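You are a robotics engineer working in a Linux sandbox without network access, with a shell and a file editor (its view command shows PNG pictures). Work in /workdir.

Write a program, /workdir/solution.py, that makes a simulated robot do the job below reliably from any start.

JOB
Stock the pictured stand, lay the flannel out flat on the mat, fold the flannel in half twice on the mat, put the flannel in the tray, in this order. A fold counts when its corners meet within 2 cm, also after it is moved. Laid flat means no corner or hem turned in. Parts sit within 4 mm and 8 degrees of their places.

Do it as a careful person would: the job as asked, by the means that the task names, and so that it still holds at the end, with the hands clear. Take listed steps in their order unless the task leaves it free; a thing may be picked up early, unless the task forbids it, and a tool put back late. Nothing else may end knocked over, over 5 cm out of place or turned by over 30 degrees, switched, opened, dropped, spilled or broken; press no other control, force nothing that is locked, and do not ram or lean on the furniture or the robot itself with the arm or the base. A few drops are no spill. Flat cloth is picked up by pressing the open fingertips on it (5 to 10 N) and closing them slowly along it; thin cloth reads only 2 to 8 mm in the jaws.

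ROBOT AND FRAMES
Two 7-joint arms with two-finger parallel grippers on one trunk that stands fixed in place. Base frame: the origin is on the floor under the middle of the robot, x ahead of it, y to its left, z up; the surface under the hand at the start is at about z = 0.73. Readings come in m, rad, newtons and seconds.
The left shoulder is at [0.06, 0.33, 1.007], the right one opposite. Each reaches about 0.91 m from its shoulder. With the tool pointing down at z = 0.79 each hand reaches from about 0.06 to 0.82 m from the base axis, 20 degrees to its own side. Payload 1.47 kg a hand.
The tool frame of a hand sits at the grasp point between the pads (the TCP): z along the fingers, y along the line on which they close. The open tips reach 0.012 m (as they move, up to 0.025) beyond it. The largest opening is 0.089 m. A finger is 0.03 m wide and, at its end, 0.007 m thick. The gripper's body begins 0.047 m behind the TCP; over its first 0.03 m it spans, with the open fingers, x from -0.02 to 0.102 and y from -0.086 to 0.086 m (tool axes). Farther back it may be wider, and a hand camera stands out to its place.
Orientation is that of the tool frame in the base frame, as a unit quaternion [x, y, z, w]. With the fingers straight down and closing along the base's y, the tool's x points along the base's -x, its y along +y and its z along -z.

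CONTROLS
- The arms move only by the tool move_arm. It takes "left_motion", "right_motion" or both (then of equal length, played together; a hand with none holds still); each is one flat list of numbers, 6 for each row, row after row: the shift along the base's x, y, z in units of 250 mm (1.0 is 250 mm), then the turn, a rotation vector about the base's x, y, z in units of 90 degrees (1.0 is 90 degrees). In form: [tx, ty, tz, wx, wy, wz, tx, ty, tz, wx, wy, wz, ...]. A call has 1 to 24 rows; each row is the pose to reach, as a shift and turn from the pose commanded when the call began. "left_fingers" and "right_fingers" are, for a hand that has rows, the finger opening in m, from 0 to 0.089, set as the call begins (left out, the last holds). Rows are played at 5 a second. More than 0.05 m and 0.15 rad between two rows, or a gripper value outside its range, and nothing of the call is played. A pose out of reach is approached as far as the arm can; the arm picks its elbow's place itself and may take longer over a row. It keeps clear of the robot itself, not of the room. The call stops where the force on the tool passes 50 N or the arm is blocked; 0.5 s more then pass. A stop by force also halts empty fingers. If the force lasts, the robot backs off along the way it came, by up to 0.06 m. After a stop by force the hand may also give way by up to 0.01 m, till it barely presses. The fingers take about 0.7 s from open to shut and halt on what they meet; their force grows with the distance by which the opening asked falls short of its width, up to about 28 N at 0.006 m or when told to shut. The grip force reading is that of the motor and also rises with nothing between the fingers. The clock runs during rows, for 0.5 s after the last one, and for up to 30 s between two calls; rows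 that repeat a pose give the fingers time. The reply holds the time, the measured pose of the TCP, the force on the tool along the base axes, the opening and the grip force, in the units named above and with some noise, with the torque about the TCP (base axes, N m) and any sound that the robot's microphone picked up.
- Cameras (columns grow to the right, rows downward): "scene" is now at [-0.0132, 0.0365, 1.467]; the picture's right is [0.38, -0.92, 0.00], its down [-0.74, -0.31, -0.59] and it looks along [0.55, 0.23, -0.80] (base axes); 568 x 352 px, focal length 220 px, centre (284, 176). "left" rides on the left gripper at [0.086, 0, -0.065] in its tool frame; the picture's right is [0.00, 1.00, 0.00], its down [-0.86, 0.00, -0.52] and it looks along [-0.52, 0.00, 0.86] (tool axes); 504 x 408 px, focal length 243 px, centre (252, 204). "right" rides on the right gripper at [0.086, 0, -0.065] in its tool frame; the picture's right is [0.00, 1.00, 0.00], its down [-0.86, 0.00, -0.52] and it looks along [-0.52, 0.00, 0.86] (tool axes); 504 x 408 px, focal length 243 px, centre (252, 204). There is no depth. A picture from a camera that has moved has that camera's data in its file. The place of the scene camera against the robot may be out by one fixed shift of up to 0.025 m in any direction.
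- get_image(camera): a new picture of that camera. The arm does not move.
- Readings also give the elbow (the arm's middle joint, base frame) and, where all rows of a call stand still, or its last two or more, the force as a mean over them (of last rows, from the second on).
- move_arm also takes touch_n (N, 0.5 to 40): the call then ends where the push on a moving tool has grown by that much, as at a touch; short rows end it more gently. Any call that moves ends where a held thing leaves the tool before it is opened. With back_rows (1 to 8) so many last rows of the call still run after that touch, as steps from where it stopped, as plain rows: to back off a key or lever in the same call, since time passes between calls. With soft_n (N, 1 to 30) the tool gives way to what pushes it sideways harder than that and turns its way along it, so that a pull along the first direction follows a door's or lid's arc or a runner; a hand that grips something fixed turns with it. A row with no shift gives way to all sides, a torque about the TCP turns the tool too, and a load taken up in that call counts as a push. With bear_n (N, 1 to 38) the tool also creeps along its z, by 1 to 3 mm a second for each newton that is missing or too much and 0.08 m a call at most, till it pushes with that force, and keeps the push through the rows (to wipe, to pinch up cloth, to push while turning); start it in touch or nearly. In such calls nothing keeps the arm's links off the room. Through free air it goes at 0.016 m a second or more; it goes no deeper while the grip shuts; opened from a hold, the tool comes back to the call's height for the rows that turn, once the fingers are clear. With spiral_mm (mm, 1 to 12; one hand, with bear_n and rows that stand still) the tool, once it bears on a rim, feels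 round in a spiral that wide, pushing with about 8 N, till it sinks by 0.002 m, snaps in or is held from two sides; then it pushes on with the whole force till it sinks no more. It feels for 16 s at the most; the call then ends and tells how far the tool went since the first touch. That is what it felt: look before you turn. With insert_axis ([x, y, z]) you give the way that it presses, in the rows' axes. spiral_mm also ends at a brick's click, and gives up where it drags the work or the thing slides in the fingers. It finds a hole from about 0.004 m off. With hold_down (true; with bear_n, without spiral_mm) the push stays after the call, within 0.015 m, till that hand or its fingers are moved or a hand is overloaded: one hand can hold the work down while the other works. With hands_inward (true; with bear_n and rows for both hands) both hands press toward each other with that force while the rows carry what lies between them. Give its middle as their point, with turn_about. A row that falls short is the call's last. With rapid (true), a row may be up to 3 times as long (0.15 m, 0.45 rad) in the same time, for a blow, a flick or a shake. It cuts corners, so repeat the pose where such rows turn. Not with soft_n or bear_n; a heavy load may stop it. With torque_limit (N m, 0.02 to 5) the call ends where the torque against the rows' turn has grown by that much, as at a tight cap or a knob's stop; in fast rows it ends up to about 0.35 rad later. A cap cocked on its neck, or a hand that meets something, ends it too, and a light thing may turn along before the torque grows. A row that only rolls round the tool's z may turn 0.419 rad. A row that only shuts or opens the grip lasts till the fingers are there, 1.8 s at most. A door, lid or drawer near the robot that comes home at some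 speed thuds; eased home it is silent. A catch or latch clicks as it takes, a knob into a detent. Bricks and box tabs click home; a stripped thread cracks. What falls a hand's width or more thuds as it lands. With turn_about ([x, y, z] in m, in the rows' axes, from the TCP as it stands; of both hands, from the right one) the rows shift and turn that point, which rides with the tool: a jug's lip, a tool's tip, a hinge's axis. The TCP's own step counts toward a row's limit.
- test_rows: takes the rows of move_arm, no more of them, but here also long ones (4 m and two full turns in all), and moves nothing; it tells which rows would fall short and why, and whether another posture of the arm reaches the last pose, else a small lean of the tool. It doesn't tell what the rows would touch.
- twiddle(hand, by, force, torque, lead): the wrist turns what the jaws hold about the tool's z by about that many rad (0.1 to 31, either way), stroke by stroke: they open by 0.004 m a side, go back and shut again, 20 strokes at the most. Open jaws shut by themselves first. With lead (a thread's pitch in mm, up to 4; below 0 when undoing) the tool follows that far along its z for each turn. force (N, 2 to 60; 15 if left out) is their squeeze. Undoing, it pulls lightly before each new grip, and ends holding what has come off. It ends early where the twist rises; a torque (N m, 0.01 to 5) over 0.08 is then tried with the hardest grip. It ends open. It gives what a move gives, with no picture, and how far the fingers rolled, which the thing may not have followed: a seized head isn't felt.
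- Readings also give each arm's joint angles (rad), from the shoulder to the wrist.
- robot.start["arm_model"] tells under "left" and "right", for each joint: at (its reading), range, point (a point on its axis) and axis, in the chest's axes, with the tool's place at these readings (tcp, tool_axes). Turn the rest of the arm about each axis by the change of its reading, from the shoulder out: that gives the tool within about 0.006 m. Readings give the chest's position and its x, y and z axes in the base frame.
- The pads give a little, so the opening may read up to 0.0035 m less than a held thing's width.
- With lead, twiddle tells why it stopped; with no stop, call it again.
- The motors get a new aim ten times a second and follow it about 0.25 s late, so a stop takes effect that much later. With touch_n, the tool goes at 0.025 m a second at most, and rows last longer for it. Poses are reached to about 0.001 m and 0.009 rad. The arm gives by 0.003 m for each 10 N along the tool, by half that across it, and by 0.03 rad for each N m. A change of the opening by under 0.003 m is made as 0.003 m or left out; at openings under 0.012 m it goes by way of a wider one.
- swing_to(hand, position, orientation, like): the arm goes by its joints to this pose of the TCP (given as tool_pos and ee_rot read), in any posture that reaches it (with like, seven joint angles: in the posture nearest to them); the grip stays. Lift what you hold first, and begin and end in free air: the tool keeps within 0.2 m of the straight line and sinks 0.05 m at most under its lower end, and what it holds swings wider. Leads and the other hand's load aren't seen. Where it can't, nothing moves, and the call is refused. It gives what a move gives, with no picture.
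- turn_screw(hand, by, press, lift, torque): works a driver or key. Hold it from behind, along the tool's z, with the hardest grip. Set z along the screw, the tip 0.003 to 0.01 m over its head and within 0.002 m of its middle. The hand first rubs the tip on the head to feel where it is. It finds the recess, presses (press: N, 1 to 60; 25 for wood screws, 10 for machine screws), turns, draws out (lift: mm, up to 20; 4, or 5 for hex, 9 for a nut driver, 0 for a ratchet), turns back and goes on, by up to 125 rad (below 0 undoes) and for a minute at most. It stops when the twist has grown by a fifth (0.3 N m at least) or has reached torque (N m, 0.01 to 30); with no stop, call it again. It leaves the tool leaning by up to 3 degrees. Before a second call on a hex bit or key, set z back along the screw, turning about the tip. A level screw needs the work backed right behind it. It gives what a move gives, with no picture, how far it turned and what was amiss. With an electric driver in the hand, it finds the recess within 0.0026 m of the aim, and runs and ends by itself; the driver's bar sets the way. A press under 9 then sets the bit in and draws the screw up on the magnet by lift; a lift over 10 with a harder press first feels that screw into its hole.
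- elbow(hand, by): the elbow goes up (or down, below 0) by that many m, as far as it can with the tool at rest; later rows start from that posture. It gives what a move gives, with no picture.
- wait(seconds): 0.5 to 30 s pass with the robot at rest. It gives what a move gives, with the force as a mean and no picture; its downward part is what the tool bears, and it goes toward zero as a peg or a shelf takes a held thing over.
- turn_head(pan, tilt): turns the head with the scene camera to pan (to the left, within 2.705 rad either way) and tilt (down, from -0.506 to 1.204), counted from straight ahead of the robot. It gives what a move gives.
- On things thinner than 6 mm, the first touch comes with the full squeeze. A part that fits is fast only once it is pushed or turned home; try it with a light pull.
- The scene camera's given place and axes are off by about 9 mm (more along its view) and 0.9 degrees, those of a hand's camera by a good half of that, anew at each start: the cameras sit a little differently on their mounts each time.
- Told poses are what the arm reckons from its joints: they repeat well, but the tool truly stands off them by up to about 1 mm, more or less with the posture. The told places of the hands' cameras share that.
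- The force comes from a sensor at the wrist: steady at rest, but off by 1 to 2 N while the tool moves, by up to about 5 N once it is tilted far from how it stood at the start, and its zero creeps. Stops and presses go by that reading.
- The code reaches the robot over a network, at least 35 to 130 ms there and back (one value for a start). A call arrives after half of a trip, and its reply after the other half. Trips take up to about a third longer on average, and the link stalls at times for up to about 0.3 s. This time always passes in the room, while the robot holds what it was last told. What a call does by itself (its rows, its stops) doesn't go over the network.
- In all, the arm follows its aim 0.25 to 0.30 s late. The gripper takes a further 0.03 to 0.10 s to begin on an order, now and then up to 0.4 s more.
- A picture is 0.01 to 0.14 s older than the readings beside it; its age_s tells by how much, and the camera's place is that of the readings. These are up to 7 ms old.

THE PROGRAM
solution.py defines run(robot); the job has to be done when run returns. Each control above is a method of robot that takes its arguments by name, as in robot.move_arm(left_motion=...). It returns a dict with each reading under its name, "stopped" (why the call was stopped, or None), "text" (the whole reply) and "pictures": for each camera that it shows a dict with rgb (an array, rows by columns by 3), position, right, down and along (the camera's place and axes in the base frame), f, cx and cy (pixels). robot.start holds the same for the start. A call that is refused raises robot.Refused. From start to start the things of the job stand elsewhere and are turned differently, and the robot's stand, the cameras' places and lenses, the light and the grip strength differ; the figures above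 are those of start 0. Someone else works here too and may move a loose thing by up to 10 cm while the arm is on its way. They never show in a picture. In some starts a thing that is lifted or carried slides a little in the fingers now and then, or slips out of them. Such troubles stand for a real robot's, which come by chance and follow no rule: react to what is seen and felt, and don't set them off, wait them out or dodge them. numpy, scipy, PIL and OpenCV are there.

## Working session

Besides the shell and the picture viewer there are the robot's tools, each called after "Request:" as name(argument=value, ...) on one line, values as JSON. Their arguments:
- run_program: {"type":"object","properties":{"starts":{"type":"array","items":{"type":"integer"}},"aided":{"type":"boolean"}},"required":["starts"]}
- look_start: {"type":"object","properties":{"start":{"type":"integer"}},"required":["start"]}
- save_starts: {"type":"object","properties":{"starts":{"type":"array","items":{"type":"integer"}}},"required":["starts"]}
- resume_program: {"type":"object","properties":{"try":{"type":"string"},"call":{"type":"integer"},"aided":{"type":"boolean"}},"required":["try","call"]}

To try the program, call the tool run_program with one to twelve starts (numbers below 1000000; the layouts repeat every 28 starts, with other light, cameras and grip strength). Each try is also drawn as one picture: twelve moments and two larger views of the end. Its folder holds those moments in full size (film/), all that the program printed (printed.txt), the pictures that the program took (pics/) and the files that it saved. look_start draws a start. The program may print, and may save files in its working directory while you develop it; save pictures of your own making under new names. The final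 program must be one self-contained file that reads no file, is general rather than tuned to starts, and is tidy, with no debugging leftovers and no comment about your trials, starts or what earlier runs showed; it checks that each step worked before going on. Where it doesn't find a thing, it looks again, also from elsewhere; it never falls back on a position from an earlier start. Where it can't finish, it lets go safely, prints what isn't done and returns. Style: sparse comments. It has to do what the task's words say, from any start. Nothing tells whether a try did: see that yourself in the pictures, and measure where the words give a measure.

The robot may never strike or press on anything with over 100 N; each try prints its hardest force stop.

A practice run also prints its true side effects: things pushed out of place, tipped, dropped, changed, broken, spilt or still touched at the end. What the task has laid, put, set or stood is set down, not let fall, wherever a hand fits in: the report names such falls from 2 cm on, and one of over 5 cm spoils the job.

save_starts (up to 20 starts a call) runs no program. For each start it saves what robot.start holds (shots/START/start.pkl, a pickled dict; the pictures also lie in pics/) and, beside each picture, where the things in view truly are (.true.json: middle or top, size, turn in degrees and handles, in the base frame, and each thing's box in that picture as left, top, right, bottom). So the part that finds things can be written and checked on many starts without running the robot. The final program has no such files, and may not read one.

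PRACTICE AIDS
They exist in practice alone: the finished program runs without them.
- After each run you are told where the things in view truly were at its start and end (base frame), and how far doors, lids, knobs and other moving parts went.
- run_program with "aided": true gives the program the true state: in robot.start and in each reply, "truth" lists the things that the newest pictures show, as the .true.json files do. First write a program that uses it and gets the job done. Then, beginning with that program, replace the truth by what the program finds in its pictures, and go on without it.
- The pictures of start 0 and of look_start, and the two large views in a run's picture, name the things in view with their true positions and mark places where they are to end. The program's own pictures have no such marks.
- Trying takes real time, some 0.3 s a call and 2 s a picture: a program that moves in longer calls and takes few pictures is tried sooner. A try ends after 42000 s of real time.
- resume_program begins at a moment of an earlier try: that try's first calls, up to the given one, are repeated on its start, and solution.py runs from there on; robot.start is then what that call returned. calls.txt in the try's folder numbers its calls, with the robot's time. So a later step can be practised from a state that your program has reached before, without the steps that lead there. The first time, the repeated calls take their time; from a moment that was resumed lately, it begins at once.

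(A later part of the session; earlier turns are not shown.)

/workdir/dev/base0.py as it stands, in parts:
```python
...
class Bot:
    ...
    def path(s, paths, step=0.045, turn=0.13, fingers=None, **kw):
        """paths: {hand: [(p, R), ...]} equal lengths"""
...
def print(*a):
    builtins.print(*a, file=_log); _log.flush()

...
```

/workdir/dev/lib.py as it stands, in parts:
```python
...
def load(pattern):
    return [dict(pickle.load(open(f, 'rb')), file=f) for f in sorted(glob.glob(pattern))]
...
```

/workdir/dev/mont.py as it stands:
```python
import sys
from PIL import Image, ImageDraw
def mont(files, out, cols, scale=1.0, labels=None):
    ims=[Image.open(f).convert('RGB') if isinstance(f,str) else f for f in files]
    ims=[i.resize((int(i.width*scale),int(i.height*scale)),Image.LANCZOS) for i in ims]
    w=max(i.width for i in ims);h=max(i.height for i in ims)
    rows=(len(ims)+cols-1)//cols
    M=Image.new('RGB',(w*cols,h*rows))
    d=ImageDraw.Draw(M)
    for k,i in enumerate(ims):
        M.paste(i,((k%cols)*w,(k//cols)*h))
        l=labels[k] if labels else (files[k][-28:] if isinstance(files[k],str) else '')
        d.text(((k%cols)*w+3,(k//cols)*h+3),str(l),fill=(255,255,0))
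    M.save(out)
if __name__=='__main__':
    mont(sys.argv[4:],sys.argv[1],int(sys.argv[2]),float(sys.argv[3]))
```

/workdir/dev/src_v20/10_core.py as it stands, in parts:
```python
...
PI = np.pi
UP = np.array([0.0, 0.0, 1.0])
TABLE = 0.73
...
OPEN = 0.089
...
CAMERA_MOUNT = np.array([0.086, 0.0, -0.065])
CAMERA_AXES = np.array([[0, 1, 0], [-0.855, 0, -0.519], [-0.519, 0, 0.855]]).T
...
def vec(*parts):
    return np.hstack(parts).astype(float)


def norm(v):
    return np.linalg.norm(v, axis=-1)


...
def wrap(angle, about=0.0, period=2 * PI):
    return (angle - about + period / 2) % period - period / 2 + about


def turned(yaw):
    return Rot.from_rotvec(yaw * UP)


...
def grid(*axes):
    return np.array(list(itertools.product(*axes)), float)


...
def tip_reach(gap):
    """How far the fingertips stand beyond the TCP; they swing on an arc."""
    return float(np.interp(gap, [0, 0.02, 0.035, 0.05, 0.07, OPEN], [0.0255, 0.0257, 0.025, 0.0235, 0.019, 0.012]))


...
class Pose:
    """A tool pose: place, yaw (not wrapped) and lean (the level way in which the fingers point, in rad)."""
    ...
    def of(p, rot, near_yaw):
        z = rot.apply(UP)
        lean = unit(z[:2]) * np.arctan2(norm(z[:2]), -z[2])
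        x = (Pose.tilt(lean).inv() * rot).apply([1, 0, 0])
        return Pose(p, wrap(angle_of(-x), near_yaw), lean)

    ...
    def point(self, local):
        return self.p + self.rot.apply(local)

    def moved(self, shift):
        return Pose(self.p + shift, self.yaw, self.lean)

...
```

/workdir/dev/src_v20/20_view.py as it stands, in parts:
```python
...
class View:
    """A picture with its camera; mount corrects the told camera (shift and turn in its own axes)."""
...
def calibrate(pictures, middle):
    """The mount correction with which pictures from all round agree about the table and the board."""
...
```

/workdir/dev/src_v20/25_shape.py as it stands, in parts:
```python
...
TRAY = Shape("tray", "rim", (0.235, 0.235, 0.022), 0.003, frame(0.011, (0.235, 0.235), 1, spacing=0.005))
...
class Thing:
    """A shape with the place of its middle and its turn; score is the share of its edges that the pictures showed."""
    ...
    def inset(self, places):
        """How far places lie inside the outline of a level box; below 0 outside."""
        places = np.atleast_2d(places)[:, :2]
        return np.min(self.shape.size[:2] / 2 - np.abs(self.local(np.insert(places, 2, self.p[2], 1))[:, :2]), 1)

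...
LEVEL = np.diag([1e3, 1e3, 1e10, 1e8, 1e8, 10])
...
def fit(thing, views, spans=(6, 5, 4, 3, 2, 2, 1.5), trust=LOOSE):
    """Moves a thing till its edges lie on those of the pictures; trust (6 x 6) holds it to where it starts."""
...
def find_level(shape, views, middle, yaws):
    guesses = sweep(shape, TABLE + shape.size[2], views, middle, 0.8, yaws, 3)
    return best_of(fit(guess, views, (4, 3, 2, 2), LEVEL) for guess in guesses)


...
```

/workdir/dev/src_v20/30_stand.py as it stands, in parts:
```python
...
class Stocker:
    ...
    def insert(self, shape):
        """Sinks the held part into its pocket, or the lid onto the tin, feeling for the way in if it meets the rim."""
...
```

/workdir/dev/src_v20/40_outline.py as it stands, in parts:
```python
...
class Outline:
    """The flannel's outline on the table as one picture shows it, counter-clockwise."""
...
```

View /tmp/s701b.png

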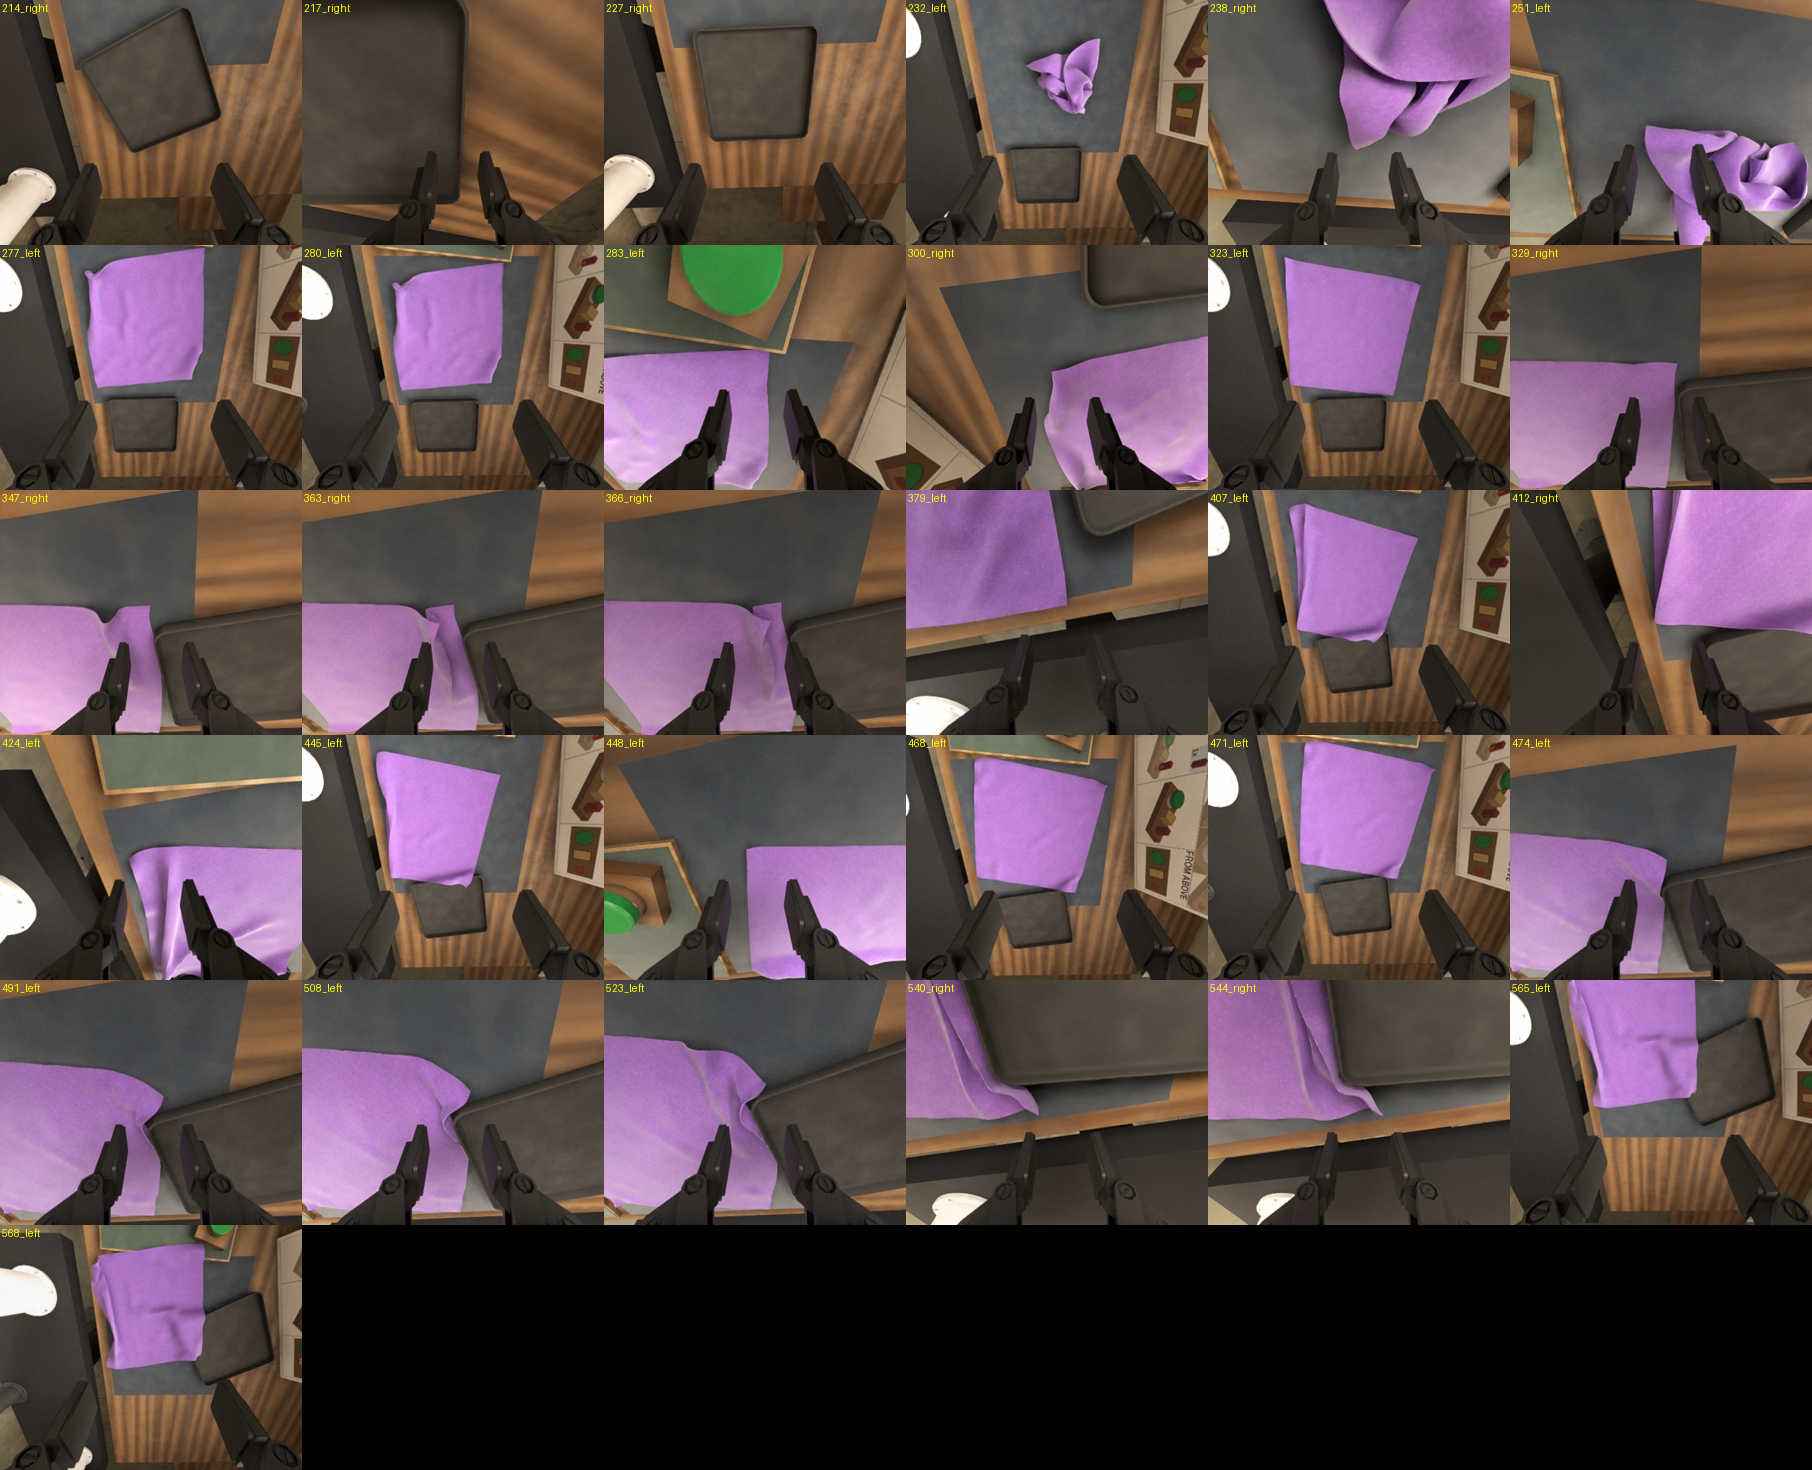

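View /tmp/s703.png

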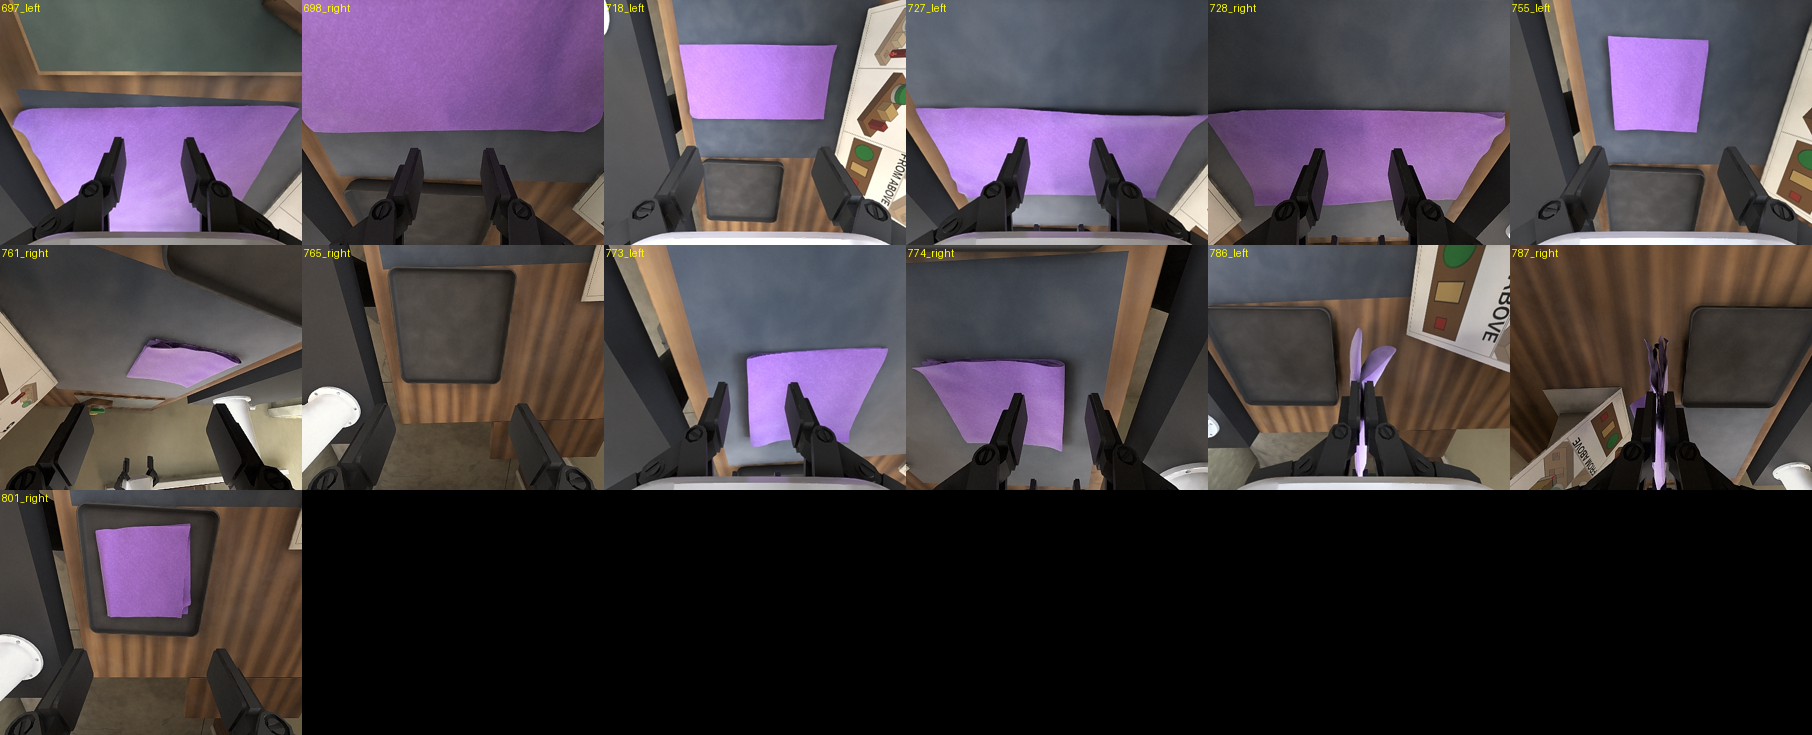

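View /tmp/s704.png

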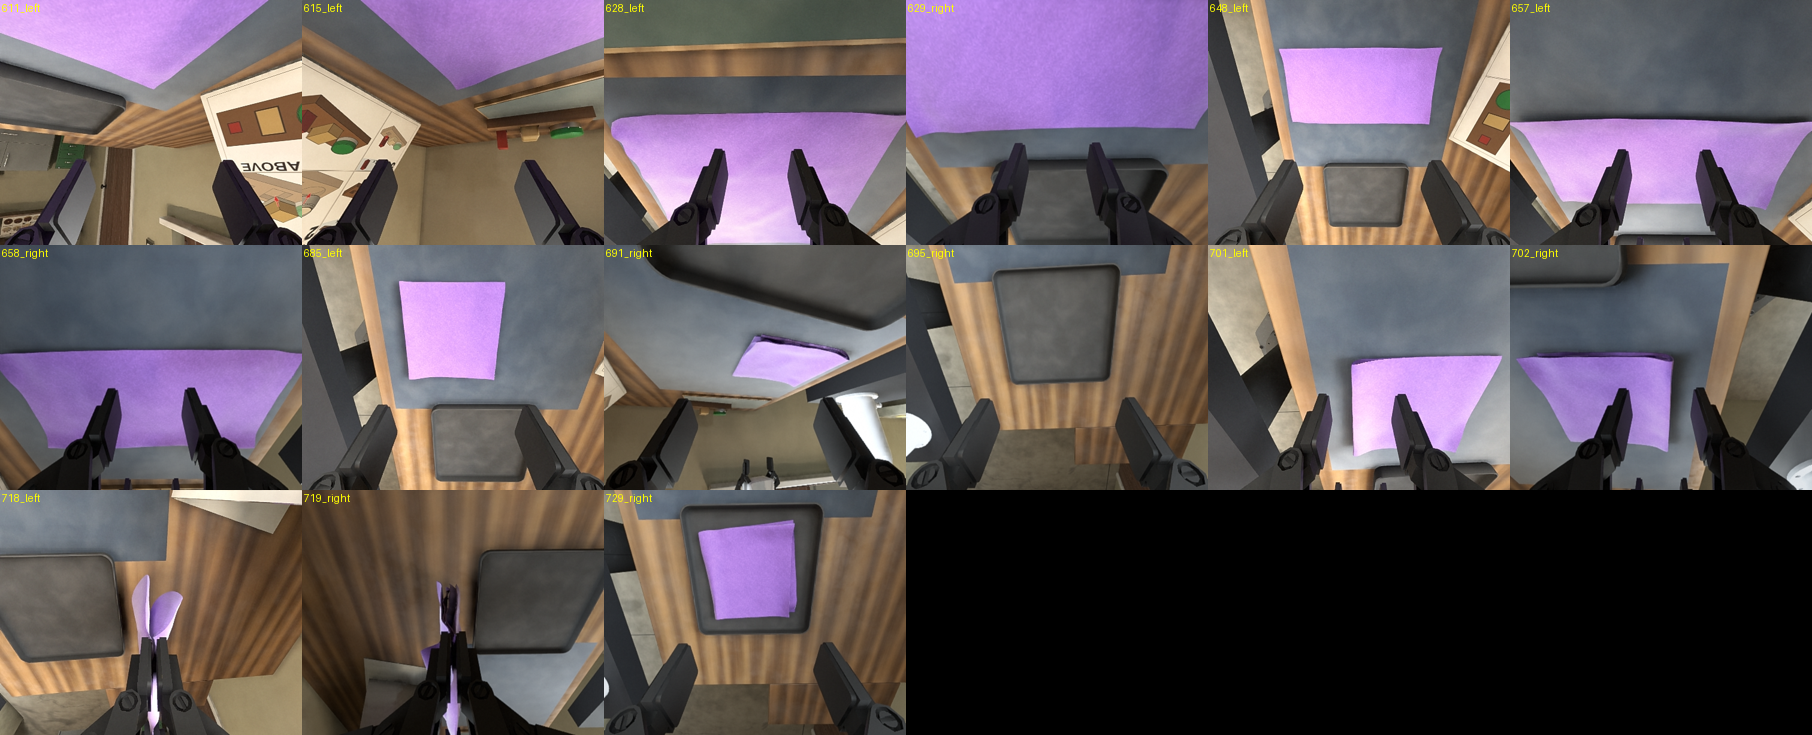

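```bash
cd /workdir; for d in runs/088_start7*; do echo $d $(date -r $d/film.png +%T) $(date -r $(ls -t $d/pics/*.png | head -1) +%T) $(date -r $(ls -tr $d/pics/*.png | head -1) +%T) $(tail -1 $d/calls.txt); done; grep -n "def fit\b" -A32 src/25_shape.py; grep -n "def find_level" -A22 src/25_shape.py; grep -n "def inset" -A8 src/25_shape.py; grep -n "^TRAY" src/*.py; sed -n 1,40p dev/lib.py
```

```text
runs/088_start700 00:00:00 00:00:00 00:00:00 408 628.4 s move_arm
runs/088_start701 00:00:00 00:00:00 00:00:00 1744 2901.7 s move_arm
runs/088_start702 00:00:00 00:00:00 00:00:00 463 749.9 s move_arm
runs/088_start703 00:00:00 00:00:00 00:00:00 743 1309.4 s move_arm
runs/088_start704 00:00:00 00:00:00 00:00:00 673 1094.8 s move_arm
runs/088_start705 00:00:00 00:00:00 00:00:00 1222 1967.8 s move_arm
runs/088_start706 00:00:00 00:00:00 00:00:00 462 726.0 s move_arm
runs/088_start707 00:00:00 00:00:00 00:00:00 1299 2247.2 s move_arm
runs/088_start708 00:00:00 00:00:00 00:00:00 572 937.4 s move_arm
runs/088_start709 00:00:00 00:00:00 00:00:00 972 1633.5 s move_arm
runs/088_start710 00:00:00 00:00:00 00:00:00 677 1095.6 s move_arm
runs/088_start711 00:00:00 00:00:00 00:00:00 573 904.2 s move_arm
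148:def fit(thing, views, spans=(6, 5, 4, 3, 2, 2, 1.5), trust=LOOSE):
149-    """Moves a thing till its edges lie on those of the pictures; trust (6 x 6) holds it to where it starts."""
150-    first = thing
151-    for span in spans:
152-        rows, misses, weights = [], [], []
153-        for view in views:
154-            points, pixels, across = thing.edges_in(view)
155-            if len(points) < 5:
156-                continue
157-            miss, clear = nearest_edges(view, pixels, across, span)
158-            pull = np.column_stack([across * view.f, np.sum(across * (view.centre - pixels), 1)]) @ view.axes.T
159-            pull /= ((points - view.eye) @ view.axes[:, 2])[:, None]
160-            rows.append(np.hstack([pull, np.cross(points - thing.p, pull)]))
161-            misses.append(miss)
162-            weights.append(clear)
163-        if not rows:
164-            return Thing(thing.shape, thing.p, thing.rot)
165-        rows, misses, weights = np.vstack(rows), np.hstack(misses), np.hstack(weights)
166-        strayed, step = vec(thing.p - first.p, (thing.rot * first.rot.inv()).as_rotvec()), np.zeros(6)
167-        for _ in range(3):
168-            weighted = rows.T * weights ** 2 / (1 + ((misses - rows @ step) / (0.35 * span)) ** 2)
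169-            step = np.linalg.solve(weighted @ rows + trust, weighted @ misses - trust @ strayed)
170-        score = np.sum(rises(weights, 0.15, 0.5) * np.exp(-0.6 * (misses - rows @ step) ** 2)) / (len(weights) + 6)
171-        thing = Thing(thing.shape, thing.p + step[:3], Rot.from_rotvec(step[3:]) * thing.rot, score)
172-    return thing
173-
174-
175-def best_of(things):
176-    return max(things, key=lambda thing: thing.score)
177-
178-
179-def peaks(values, count, apart):
180-    """The pixels of the highest local maxima."""
217:def find_level(shape, views, middle, yaws):
218-    guesses = sweep(shape, TABLE + shape.size[2], views, middle, 0.8, yaws, 3)
219-    return best_of(fit(guess, views, (4, 3, 2, 2), LEVEL) for guess in guesses)
220-
221-
222-def find_mat(views):
223-    """The mat lies square to the table and is cooler in colour than the wood round it."""
224-    plan = Plan((0.47, 0.2), 0.9, 0.003)
225-    warmth = mean_on(plan, views, [view.tones[..., 1:].sum(2) for view in views])
226-    inner, middle, outer = (cv2.boxFilter(warmth, -1, tuple(round(side / plan.cell) + band for side in MAT.size[1::-1]), normalize=False)
227-                            for band in (-8, 0, 8))
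228-    place = plan.place(peaks(outer - 2 * middle + inner, 1, 3)[0])
229-    return fit(Thing(MAT, vec(place, TABLE), Rot.identity()), views, (4, 3, 2, 2), LEVEL)
230-
231-
232-def find_stand(views, middle, size):
233-    tried = []
234-    for view in views:
235-        for guess in sweep(STAND, BOARD_TOP + 0.02, [view], middle, size, np.arange(0, 2 * PI, PI / 30), 2):
236-            guess = fit(guess, [view], (6, 4, 3, 2), np.diag([1e3, 1e3, 1e6, 1e4, 100, 10]))
237-            tried.append(fit(guess, views))
238-    stand = best_of(tried)
239-    return stand if stand.tilt > 0.03 else fit(Thing(STAND, stand.p, turned(stand.yaw)), views, (2, 2, 1.5), RESTING)
105:    def inset(self, places):
106-        """How far places lie inside the outline of a level box; below 0 outside."""
107-        places = np.atleast_2d(places)[:, :2]
108-        return np.min(self.shape.size[:2] / 2 - np.abs(self.local(np.insert(places, 2, self.p[2], 1))[:, :2]), 1)
109-
110-    def edges_in(self, view):
111-        """The points of the edges that a view shows, their pixels and the ways across them in the picture."""
112-        turn, edges = self.rot.as_matrix().T, self.shape.edges
113-        sight = turn @ (view.eye - self.p) - edges[:, :3]
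src/10_core.py:19:TRAY_FLOOR = TABLE + 0.004
src/25_shape.py:48:TRAY = Shape("tray", "rim", (0.235, 0.235, 0.022), 0.003, frame(0.011, (0.235, 0.235), 1, spacing=0.005))
"""Loads src/*.py into this namespace for offline work."""
import glob, pickle, sys, time
for _f in sorted(glob.glob('/workdir/src/*.py')):
    exec(compile(open(_f).read(), _f, 'exec'))
np.set_printoptions(precision=4, suppress=True, linewidth=200)
from PIL import Image
sys.path.insert(0, '/workdir/dev')
from mont import mont
def load(pattern):
    return [dict(pickle.load(open(f, 'rb')), file=f) for f in sorted(glob.glob(pattern))]
def show(ims, cols, scale=1.0, labels=None, out='/workdir/view/a.png'):
    mont([Image.fromarray(np.ascontiguousarray(i)) for i in ims], out, cols, scale, labels or [''] * len(ims))
NAMES = {'stand': 'polishing stand', 'tin': 'wax tin', 'lid': 'wax tin lid', 'block': 'buffing block', 'rouge': 'rouge bar', 'board': 'polishing board'}
def overlay(view, things, half=60, zoom=3, centre=None, ):
    c = view.project(things[0].p if centre is None else centre).round()
    im = cv2.resize(cv2.getRectSubPix(view.rgb, (2 * half + 1, 2 * half + 1), tuple(c)), None, fx=zoom, fy=zoom, interpolation=cv2.INTER_CUBIC)
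    for t in things:
        for q in t.edges_in(view)[1]:
            q = (q - c + half + .5) * zoom - .5
            cv2.circle(im, (int(round(q[0] * 8)), int(round(q[1] * 8))), 8, (0, 255, 255), -1, cv2.LINE_AA, 3)
    return im
def tilt_deg(t): return np.degrees(np.arccos(np.clip(t.axis[2], -1, 1)))
def yaw_deg(t): return np.degrees(angle_of(t.rot.apply([1, 0, 0])))
def layout(s):
    import json
    T = {}
    for f in glob.glob('/workdir/shots/%d/**/*.true.json' % (s % 28), recursive=True):
        t = json.load(open(f)); t = t if isinstance(t, list) else t.get('things', t)
        T.update({x['name']: x for x in t})
    return T
def against_truth(t): return ""
import re
def mount_of(run):
    t = open(run + '/log.txt').read()
    return [np.array(eval(x)) for x in re.findall(r"array\((\[[^]]*\])\)", t[t.index('wall'):].split('\n')[0])]
def views_of(run, pattern):
    m = mount_of(run); out = []
    for p in load(run + '/' + pattern):
        h = 'right' if '_right_' in p['file'] else 'left'
        v = View(p, m[h == 'right'], p['state'][h + '_finger_gap']); v.truth = p['truth']; v.state = p['state']; v.file = p['file']
```

```bash
cd /workdir; cat runs/088_start701/pics/323_left.json | head -c 900; echo; cat > dev/t_tray88.py <<'EOF'
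import sys,json,os; sys.path.insert(0,'/workdir/dev')
from lib import *
dbg=lambda *a:None
import lib; lib.dbg=dbg
END={700:(.451,-.131,-93),701:(.412,-.115,-88),702:(.433,-.139,-89),703:(.372,-.147,-93),704:(.495,-.076,-90),705:(.409,-.179,-114),706:(.414,-.145,-91),707:(.397,-.058,-83),708:(.461,-.095,-99),709:(.412,-.164,-92),710:(.466,-.05,-85),711:(.471,-.017,-90)}
def pics(s):
    out=[]
    for f in glob.glob('/workdir/runs/088_start%d/pics/*.png'%s):
        n,h=os.path.basename(f)[:-4].split('_')
        if h=='scene' or int(n)==0: continue
        j=json.load(open(f[:-4]+'.json')); j=j.get('camera',j)
        p={k:(np.array(v) if isinstance(v,list) else v) for k,v in j.items()}; p['file']=f
        out.append((int(n),h,p))
    return sorted(out,key=lambda x:x[0])
def rgb(p): p['rgb']=np.array(Image.open(p['file']).convert('RGB')); return p
if __name__=='__main__':
    s=int(sys.argv[1]); P=pics(s)
    mount={h:calibrate([rgb(p) for n,hh,p in P[:10] if hh==h],m) for h,m in (('left',(.45,.5)),('right',(.45,0)))}
    pickle.dump(mount,open('/tmp/mount%d.pkl'%s,'wb'))
    x,y,a=END[s]; true=Thing(TRAY,vec(x,y,TABLE+.011),turned(np.radians(a))); tray=true; out=[]
    for n,h,p in P[10:]:
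        if p['position'][2]-TABLE<.4 or n<215 or n>900: continue
        v=View(rgb(p),mount[h],OPEN); c=time.time()
        seen=fit(tray,[v],(8,6,4,3,2),LEVEL)
        out.append('%d:%.2f(%d,%d,%.0f)'%(n,seen.score,*(1000*(seen.p-true.p)[:2]).round(),np.degrees(wrap(seen.yaw-true.yaw))))
        if seen.score>.4 and s==701: tray=seen
    print(s,' '.join(out),'cpu %.2f'%(time.time()-c))
EOF
nproc; time (for s in 700 701 702 703 704 705 706 707 708 709 710 711; do echo $s; done | OMP_NUM_THREADS=1 timeout 200 xargs -P 6 -n1 python3 dev/t_tray88.py 2>&1 | tail -30)
```

```text
{"position": [0.4404, 0.2661, 1.1502], "right": [1.0, -0.0044, 0.0005], "down": [-0.0044, -0.9331, 0.3598], "along": [-0.0011, -0.3598, -0.9331], "f": 243.3, "cx": 252.0, "cy": 204.0, "age_s": 0.034}
2
703 265:0.81(-3,1,0) 304:0.80(-2,1,0) 307:0.80(-2,1,0) 345:0.76(-2,2,0) 385:0.76(-2,2,1) 428:0.78(-2,1,1) 470:0.75(-2,2,1) 507:0.78(-2,2,0) 510:0.79(-2,1,1) 552:0.77(-2,1,1) 555:0.76(-2,2,1) 593:0.76(-2,2,1) 596:0.77(-2,2,1) 637:0.77(-2,2,1) 675:0.75(-2,2,1) 678:0.76(-2,1,1) cpu 0.01
702 265:0.75(1,-1,-1) 304:0.74(1,-1,-1) 347:0.74(1,-1,-0) 389:0.75(1,-1,-0) cpu 0.00
701 232:0.66(-1,3,-1) 277:0.66(-1,3,-1) 280:0.70(-1,4,-1) 323:0.66(-1,3,-1) 407:0.36(3,22,-6) 445:0.35(4,22,-6) 468:0.33(5,25,-6) 471:0.30(3,17,-6) 565:0.50(-4,-11,-2) 568:0.52(-7,-9,-2) 622:0.49(-4,-11,-2) 676:0.48(-4,-11,-2) 679:0.49(-6,-9,-2) 724:0.48(-4,-11,-2) 764:0.49(-4,-11,-2) 767:0.48(-6,-10,-2) 806:0.48(-4,-12,-2) 859:0.49(-4,-11,-2) 862:0.52(-6,-9,-2) 899:0.49(-4,-11,-2) cpu 0.02
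700 243:0.65(2,1,-0) 281:0.68(3,1,0) 324:0.65(3,1,0) cpu 0.02
704 273:0.74(-3,2,0) 330:0.75(-3,3,0) 367:0.74(-3,2,0) 413:0.75(-3,2,0) 436:0.81(-3,3,0) 480:0.75(-3,2,0) 518:0.77(-3,1,0) 521:0.79(-3,2,0) 559:0.75(-3,2,0) 562:0.77(-3,2,0) 608:0.76(-3,2,0) cpu 0.01
705 300:0.83(0,2,0) 340:0.86(0,2,1) 343:0.85(0,2,0) 381:0.84(0,2,0) 424:0.87(0,2,0) 427:0.85(0,2,0) 510:0.83(0,2,0) 513:0.80(0,2,0) 550:0.77(0,2,0) 585:0.85(0,2,0) 588:0.84(-1,3,1) 591:0.60(1,8,1) 635:0.86(0,2,0) 710:0.84(-1,2,1) 748:0.83(0,2,0) 789:0.82(0,2,0) 865:0.84(0,2,0) cpu 0.01
706 255:0.73(2,2,-0) 295:0.74(1,1,0) 298:0.73(1,2,-0) 337:0.73(1,1,0) 382:0.73(1,1,0) cpu 0.02
711 241:0.73(-1,0,1) 244:0.77(-1,-1,1) 281:0.74(-1,0,0) 323:0.75(-1,0,0) 326:0.78(2,1,1) 365:0.75(-1,0,0) 404:0.76(-1,0,1) 455:0.75(-1,0,1) 499:0.74(-1,0,1) cpu 0.00
707 316:0.77(-3,1,0) 320:0.62(-3,3,-1) 358:0.75(-3,1,0) 401:0.72(-3,2,0) 446:0.74(-3,2,0) 524:0.77(-3,1,0) 560:0.73(-3,1,0) 606:0.74(-3,1,0) 643:0.75(-3,1,0) 646:0.75(-4,1,0) 682:0.75(-3,1,0) 717:0.75(-3,1,0) 755:0.73(-3,1,0) 790:0.72(-3,2,0) 835:0.74(-3,1,0) 872:0.74(-3,1,0) 875:0.75(-4,1,0) cpu 0.01
710 261:0.70(-1,2,0) 264:0.76(-2,2,0) 290:0.65(-3,1,0) 332:0.71(-2,1,0) 370:0.68(-2,1,0) 448:0.67(-3,2,0) 492:0.70(-2,1,0) 569:0.70(-2,1,0) 613:0.67(-2,1,0) cpu 0.01
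708 262:0.76(-2,1,0) 302:0.77(-2,1,1) 305:0.78(-1,1,0) 342:0.80(-2,1,0) 386:0.79(-2,1,1) 425:0.80(-2,1,1) 463:0.80(-2,2,1) 501:0.80(-2,1,0) 504:0.81(-2,1,1) cpu 0.00
709 228:0.75(-2,0,0) 251:0.75(-2,-1,0) 292:0.76(-1,0,0) 295:0.79(-1,-1,0) 335:0.77(-2,0,0) 375:0.78(-1,0,0) 503:0.74(-2,0,0) 542:0.73(-2,0,0) 545:0.85(-1,0,-0) 583:0.76(-1,0,0) 620:0.74(-2,0,0) 655:0.74(-2,0,0) 705:0.75(-2,0,0) 742:0.78(-2,-1,0) 791:0.75(-2,-1,0) 869:0.77(-2,0,0) cpu 0.00
real	0m10.386s
user	0m18.244s
sys	0m1.560s
```

```bash
cd /workdir; cat > dev/t_701.py <<'EOF'
import sys; sys.path.insert(0,'/workdir/dev')
from t_tray88 import *
P=pics(701); mount=pickle.load(open('/tmp/mount701.pkl','rb'))
calls=[l.split() for l in open('/workdir/runs/088_start701/calls.txt') if 'get_image' in l]
print(len(calls),len(P),[(n,c[0],c[1]) for (n,h,p),c in zip(P,calls) if 300<=n<=480])
D={n:(h,p) for n,h,p in P}
V=lambda n:View(rgb(D[n][1]),mount[D[n][0]],OPEN)
tray=find_level(TRAY,[V(227)],vec(.41,-.11),np.arange(0,PI/2,.04)); print('tray',tray.p,np.degrees(tray.yaw),tray.score)
for n in (323,471):
    print(n,'tray now',(t:=find_level(TRAY,[V(n)],tray.p,np.arange(0,PI/2,.04))).p,np.degrees(t.yaw),t.score)
for n in (329,347,363,474,491,544):
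    p=D[n][1]; A=np.column_stack([p['right'],p['down'],p['along']]); R=Rot.from_matrix(A@CAMERA_AXES.T); tcp=p['position']-R.apply(CAMERA_MOUNT)
    pose=Pose.of(tcp,R,-3).moved(-.055*UP)
    sw=pose.point(grid((-0.017,0,0.017),np.linspace(-1,1,9)*(0.044/2+0.009),[tip_reach(0)]))
    t=fit(tray,[V(n)],(8,6,4,3,2),LEVEL)
    print(n,'tips',pose.point([0,0,.0255]),'yaw %.2f'%pose.yaw,'inset max %.1f'%(1000*tray.inset(sw).max()),'near fit %.2f'%t.score,(1000*(t.p-tray.p)).round(),'%.1f'%np.degrees(wrap(t.yaw-tray.yaw)))
o=Outline(V(323),vec(.44,.2),.9,.002); print(o.corners, 1000*tray.inset(o.corners))
EOF
python3 dev/t_701.py; sed -n 1,200p dev/devtools.py | head -120
```

```text
204 204 [(300, '263', '377.4'), (323, '284', '418.7'), (329, '290', '427.9'), (347, '306', '453.2'), (363, '322', '473.9'), (366, '325', '475.6'), (379, '337', '496.8'), (407, '363', '550.0'), (412, '368', '556.7'), (424, '379', '571.5'), (445, '399', '612.4'), (448, '402', '617.6'), (468, '421', '643.5'), (471, '424', '645.4'), (474, '427', '650.7')]
tray [ 0.398  -0.1101  0.741 ] 0.8619030674960306 0.539760412755005
323 tray now [ 0.4109 -0.1115  0.741 ] 90.92068487279775 0.6723571055544705
471 tray now [ 0.4304 -0.0776  0.741 ] 8.797574651746825 0.6777741240048601
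329 tips [0.5414 0.0161 0.736 ] yaw -3.26 inset max -6.8 near fit 0.36 [ 3. -3. -0.] 1.4
347 tips [0.5393 0.0222 0.7351] yaw -3.27 inset max -4.7 near fit 0.27 [-4.  7.  0.] -2.1
363 tips [0.5423 0.055  0.7357] yaw -3.27 inset max -17.1 near fit 0.26 [ 0.  1. -0.] -1.0
474 tips [0.5608 0.0443 0.7348] yaw -3.25 inset max -26.8 near fit 0.41 [ 7. -1. -0.] 6.2
491 tips [0.5446 0.0603 0.7344] yaw -3.26 inset max -22.2 near fit 0.25 [-0.  2. -0.] -0.6
544 tips [0.2702 0.1414 0.7352] yaw -3.34 inset max -102.0 near fit 0.00 [0. 0. 0.] 0.0
[[0.2655 0.3854]
 [0.2177 0.0483]
 [0.5521 0.0024]
 [0.5968 0.3255]] [-379.9635  -60.3666  -38.3358 -315.0839]
# ---- development only
import builtins, os, pickle, time
np.set_printoptions(precision=4, suppress=True, linewidth=200)
START = int(os.getcwd().split('start')[-1].split('_')[0]) if 'start' in os.getcwd() else 0
_log = open('log.txt', 'w') if 'runs' in os.getcwd() else None
def print(*a):
    builtins.print(*a, file=_log, flush=True)
TRUTH = {}
class Spy:
    """Logs calls and saves pictures."""
    STD = ('tool_pos', 'ee_rot', 'wrist_force', 'moment', 'finger_gap', 'finger_force', 'joint angles', 'elbow:', 'mean force', 'joints allow', 'chest', 'head pan', 'stops so far')
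    def __init__(s, robot):
        s.r = robot; s.start = robot.start; s.Refused = robot.Refused; s.n = 0; s.last = robot.start; s.calls = open('trace.txt', 'w')
        TRUTH.update({t['name']: t for t in robot.start.get('truth', [])})
    def __getattr__(s, name):
        def call(**k):
            import sys
            f = sys._getframe(1); chain = []
            while f and len(chain) < 6:
                if f.f_code.co_name not in ('play', 'move', 'go', 'stay', 'look', '<module>', '<dictcomp>', '<listcomp>'): chain.append(f.f_code.co_name)
                if f.f_code.co_name == 'run': break
                f = f.f_back
            r = getattr(s.r, name)(**k); s.n += 1
            TRUTH.update({t['name']: t for t in r.get('truth', [])})
            extra = [l for l in r['text'].split('\n') if not l.startswith('t:') and not any(x in l[:32] for x in s.STD) and l != 'taken']
            if name == 'get_image':
                p = r['pictures'][k['camera']]
                pickle.dump({**p, 'truth': {t['name']: t for t in r.get('truth', [])}, 'state': {a: b for a, b in s.last.items() if a not in ('pictures', 'truth', 'text')}, 'by': chain}, open('p%03d_%s_%s.pkl' % (s.n, k['camera'], chain[0]), 'wb'))
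                line = k['camera']
            elif 't' in r:
                s.last = r
                line = 't=%.1f ' % r['t'] + str({a: b for a, b in k.items() if 'motion' not in a})
                for h in HANDS:
                    if h + '_motion' in k or k.get('hand') == h:
                        line += ' | %s %s F%s g%s/%s J%s' % (h[0], r[h + '_tool_pos'], r.get(h + '_mean force', r[h + '_wrist_force']), r[h + '_finger_gap'], r[h + '_finger_force'], np.round(r[h + '_joint angles'], 1).tolist())
            else: line = ''
            s.calls.write('%d %s %s %s %s\n' % (s.n, '<'.join(chain[:3]), name, line, extra or '')); s.calls.flush()
            if name != 'test_rows' and any(('out of reach' in l or 'passed its limit' in l or 'blocked' in l) for l in extra): print('!!', s.n, chain[:2], str(extra)[:200])
            return r
        return call

NAMES = {'stand': 'polishing stand', 'tin': 'wax tin', 'lid': 'wax tin lid', 'block': 'buffing block', 'rouge': 'rouge bar', 'board': 'polishing board'}
def against_truth(t):
    T = TRUTH.get(NAMES.get(t.shape.name, t.shape.name))
    if not T: return ''
    return '[%s t%.1f/%d%s]' % (((t.p - T.get('centre', T.get('top'))) * 1000).round(1), np.degrees(t.tilt), T.get('tilt', 0),
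                                '' if t.shape.form == 'disc' else ' y%.1f' % wrap(np.degrees(t.yaw) - T['yaw'], 0, 90))
def errors(bench):
    return '\n'.join('%s %.2f %s' % (s.name, t.score, against_truth(t)) for s, t in bench.things.items())
def cloth_truth():
    t = TRUTH.get('flannel')
    if not t: return ''
    c = np.array(t['own_corners']); worst = 1000 * max(norm(a - b) for a in c for b in c)
    pairs = sorted(1000 * norm(c[i] - c[j]) for i in range(4) for j in range(i))[:2]
    return 'open %s top %s %s own %s' % (t['lies_open'], t['top_z'], 'ALL %.0f' % worst if worst < 90 else 'PAIRS %.0f %.0f' % tuple(pairs) if pairs[1] < 60 else '', ' '.join('%d,%d,%d' % tuple(np.round((np.array(c) - [0, 0, .73]) * 1000)) for c in t['own_corners']))
dbg = print
def dbg_look(folder, tag, hands=None):
    if not TRUTH: return
    def call():
        for h in (hands or sorted(folder.holding) or HANDS): folder.rig.look(h)
    call.__code__ = call.__code__.replace(co_name='dbg' + tag)
    call()
    print(tag, cloth_truth(), [folder.rig.pose(h).point([0, 0, .0255]) for h in sorted(folder.holding)], [folder.rig.gap(h) for h in sorted(folder.holding)])
def corner_truth(p):
    t = TRUTH.get('flannel')
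    if not t: return ''
    c = np.array(t['own_corners']); k = np.argmin(norm(c[:, :2] - p))
    return 'c%d%s' % (k, np.round((c[k] - vec(p, TABLE)) * 1000).astype(int).tolist())
```

```bash
cd /workdir; cat > dev/t_tray88b.py <<'EOF'
import sys; sys.path.insert(0,'/workdir/dev')
from t_tray88 import *
s=int(sys.argv[1]); P=pics(s); mount=pickle.load(open('/tmp/mount%d.pkl'%s,'rb'))
x,y,a=END[s]; true=Thing(TRAY,vec(x,y,TABLE+.011),turned(np.radians(a))); tray=true; out=[]; cpu=0
for n,h,p in P[10:]:
    z=p['position'][2]-TABLE
    if z<.27 or n<212 or abs(p['right'][0])<.95: continue
    if s==701 and n>1100: break
    v=View(rgb(p),mount[h],OPEN); c=time.process_time()
    seen=find_level(TRAY,[v],tray.p,np.arange(0,PI/2,.04)); cpu=max(cpu,time.process_time()-c)
    e=(seen.p-true.p)[:2]
    if norm(e)>.006 or seen.score<.6: out.append('%d%s/%.2f:%.2f(%d,%d,%.0f)'%(n,h[0],z,seen.score,*(1000*e).round(),np.degrees(wrap(seen.yaw-true.yaw,0,PI/2))))
    else: out.append('+')
    if seen.score>.6 and s==701: tray=seen
print(s,' '.join(out),'cpu %.2f'%cpu)
EOF
time (for s in 700 701 702 703 704 705 706 707 708 709 710 711; do echo $s; done | OMP_NUM_THREADS=1 timeout 150 xargs -P 2 -n1 python3 dev/t_tray88b.py 2>&1 | tail -30)
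```

```text
700 + + + 367l/0.35:0.72(12,0,0) 404l/0.28:0.68(-13,14,0) 415r/0.33:0.52(-3,0,0) 438l/0.28:0.67(13,1,0) + 453r/0.30:0.54(0,0,0) cpu 0.23
702 233r/0.33:0.52(4,39,11) + 259l/0.34:0.67(7,22,-1) 262l/0.34:0.65(108,255,-1) + + + + + 468l/0.28:0.54(-83,260,-2) + + + 510r/0.30:0.54(-1,0,-1) cpu 0.23
701 214r/0.33:0.53(-2,42,21) 227r/0.33:0.53(-14,5,-1) + + + + 407l/0.42:0.60(18,39,7) 445l/0.42:0.62(18,39,7) 468l/0.42:0.72(19,38,7) 471l/0.44:0.68(18,37,7) 565l/0.42:0.54(207,294,23) 568l/0.44:0.58(207,293,23) 622l/0.42:0.54(202,309,22) 676l/0.42:0.57(44,-11,-2) 679l/0.44:0.59(43,-9,-2) 724l/0.42:0.54(167,309,-25) 764l/0.42:0.61(109,326,14) 767l/0.44:0.62(109,325,14) 806l/0.42:0.57(45,-12,-2) 859l/0.42:0.57(45,-11,-2) 862l/0.44:0.54(99,408,-30) 899l/0.42:0.58(45,-11,-2) 936l/0.42:0.55(45,-12,-2) 939l/0.44:0.49(105,420,-27) 995l/0.42:0.51(118,427,-22) 1030l/0.42:0.56(44,-11,-2) 1087l/0.42:0.59(45,-11,-2) cpu 0.22
704 255r/0.33:0.50(-2,41,-6) 268r/0.33:0.52(-3,1,0) + + + + + + + + + + + + 685l/0.28:0.50(-72,236,-0) 695r/0.33:0.53(-3,2,0) 718l/0.28:0.64(19,3,0) + 729r/0.30:0.50(-3,-1,-0) cpu 0.23
703 222r/0.33:0.52(0,11,-3) 235r/0.33:0.55(0,1,2) 262l/0.34:0.58(144,257,3) + + + + + + + + + + + + + + + + + 755l/0.28:0.46(-27,263,1) 765r/0.33:0.58(1,3,1) + + 801r/0.30:0.50(0,1,2) cpu 0.23
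706 236r/0.33:0.57(3,31,-6) 250r/0.33:0.52(1,3,0) + + + + + + 464l/0.28:0.58(-16,15,0) 475r/0.33:0.57(1,2,-1) 495l/0.28:0.62(26,6,1) + 510r/0.30:0.56(0,2,0) cpu 0.22
705 282r/0.33:0.47(-4,21,-5) 295r/0.33:0.48(1,0,-2) + + + + + + + + + + + + + + + + + + + + + + + + + + 1092l/0.28:0.37(-76,290,24) + + + + 1245l/0.28:0.35(-51,290,24) 1256r/0.33:0.45(1,1,0) 1290r/0.30:0.51(1,1,-0) cpu 0.22
708 243r/0.33:0.68(-2,41,-22) + + + + + + + + + + + 581l/0.28:0.46(-99,252,9) + + + + cpu 0.22
707 298r/0.33:0.52(-3,-2,11) 311r/0.33:0.52(-5,2,0) + + + + + + + + + + + + + + + + + + + + + + + + + + + + + + 1258l/0.28:0.48(-25,241,-2) 1268r/0.33:0.52(-5,2,0) + 1309r/0.33:0.52(-5,0,1) + 1335r/0.33:0.50(-4,2,1) + + 1369r/0.30:0.50(-4,0,1) cpu 0.22
709 + + + + + + + + 454l/0.28:0.67(-17,38,2) + + + + + + + + + + + + + 986l/0.28:0.65(-16,38,2) 996r/0.33:0.55(-1,-3,0) + + 1036r/0.30:0.56(-1,-2,-1) cpu 0.24
710 229r/0.33:0.55(2,0,9) 242r/0.33:0.55(-3,1,1) 258l/0.34:0.56(124,257,-5) + + + + + 412l/0.35:0.62(3,24,-5) + + 534l/0.35:0.56(5,23,-6) + + + 692l/0.28:0.66(-23,20,-6) 702r/0.33:0.52(-3,0,1) + + 733r/0.30:0.50(-3,0,1) cpu 0.24
711 222r/0.33:0.54(-6,40,10) 235r/0.33:0.47(-3,3,1) + + + + + + + + + + 577l/0.28:0.41(-95,227,0) 587r/0.33:0.49(-3,2,0) + + 626r/0.30:0.44(-3,2,0) cpu 0.23
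real	0m34.195s
user	1m2.888s
sys	0m1.193s
```

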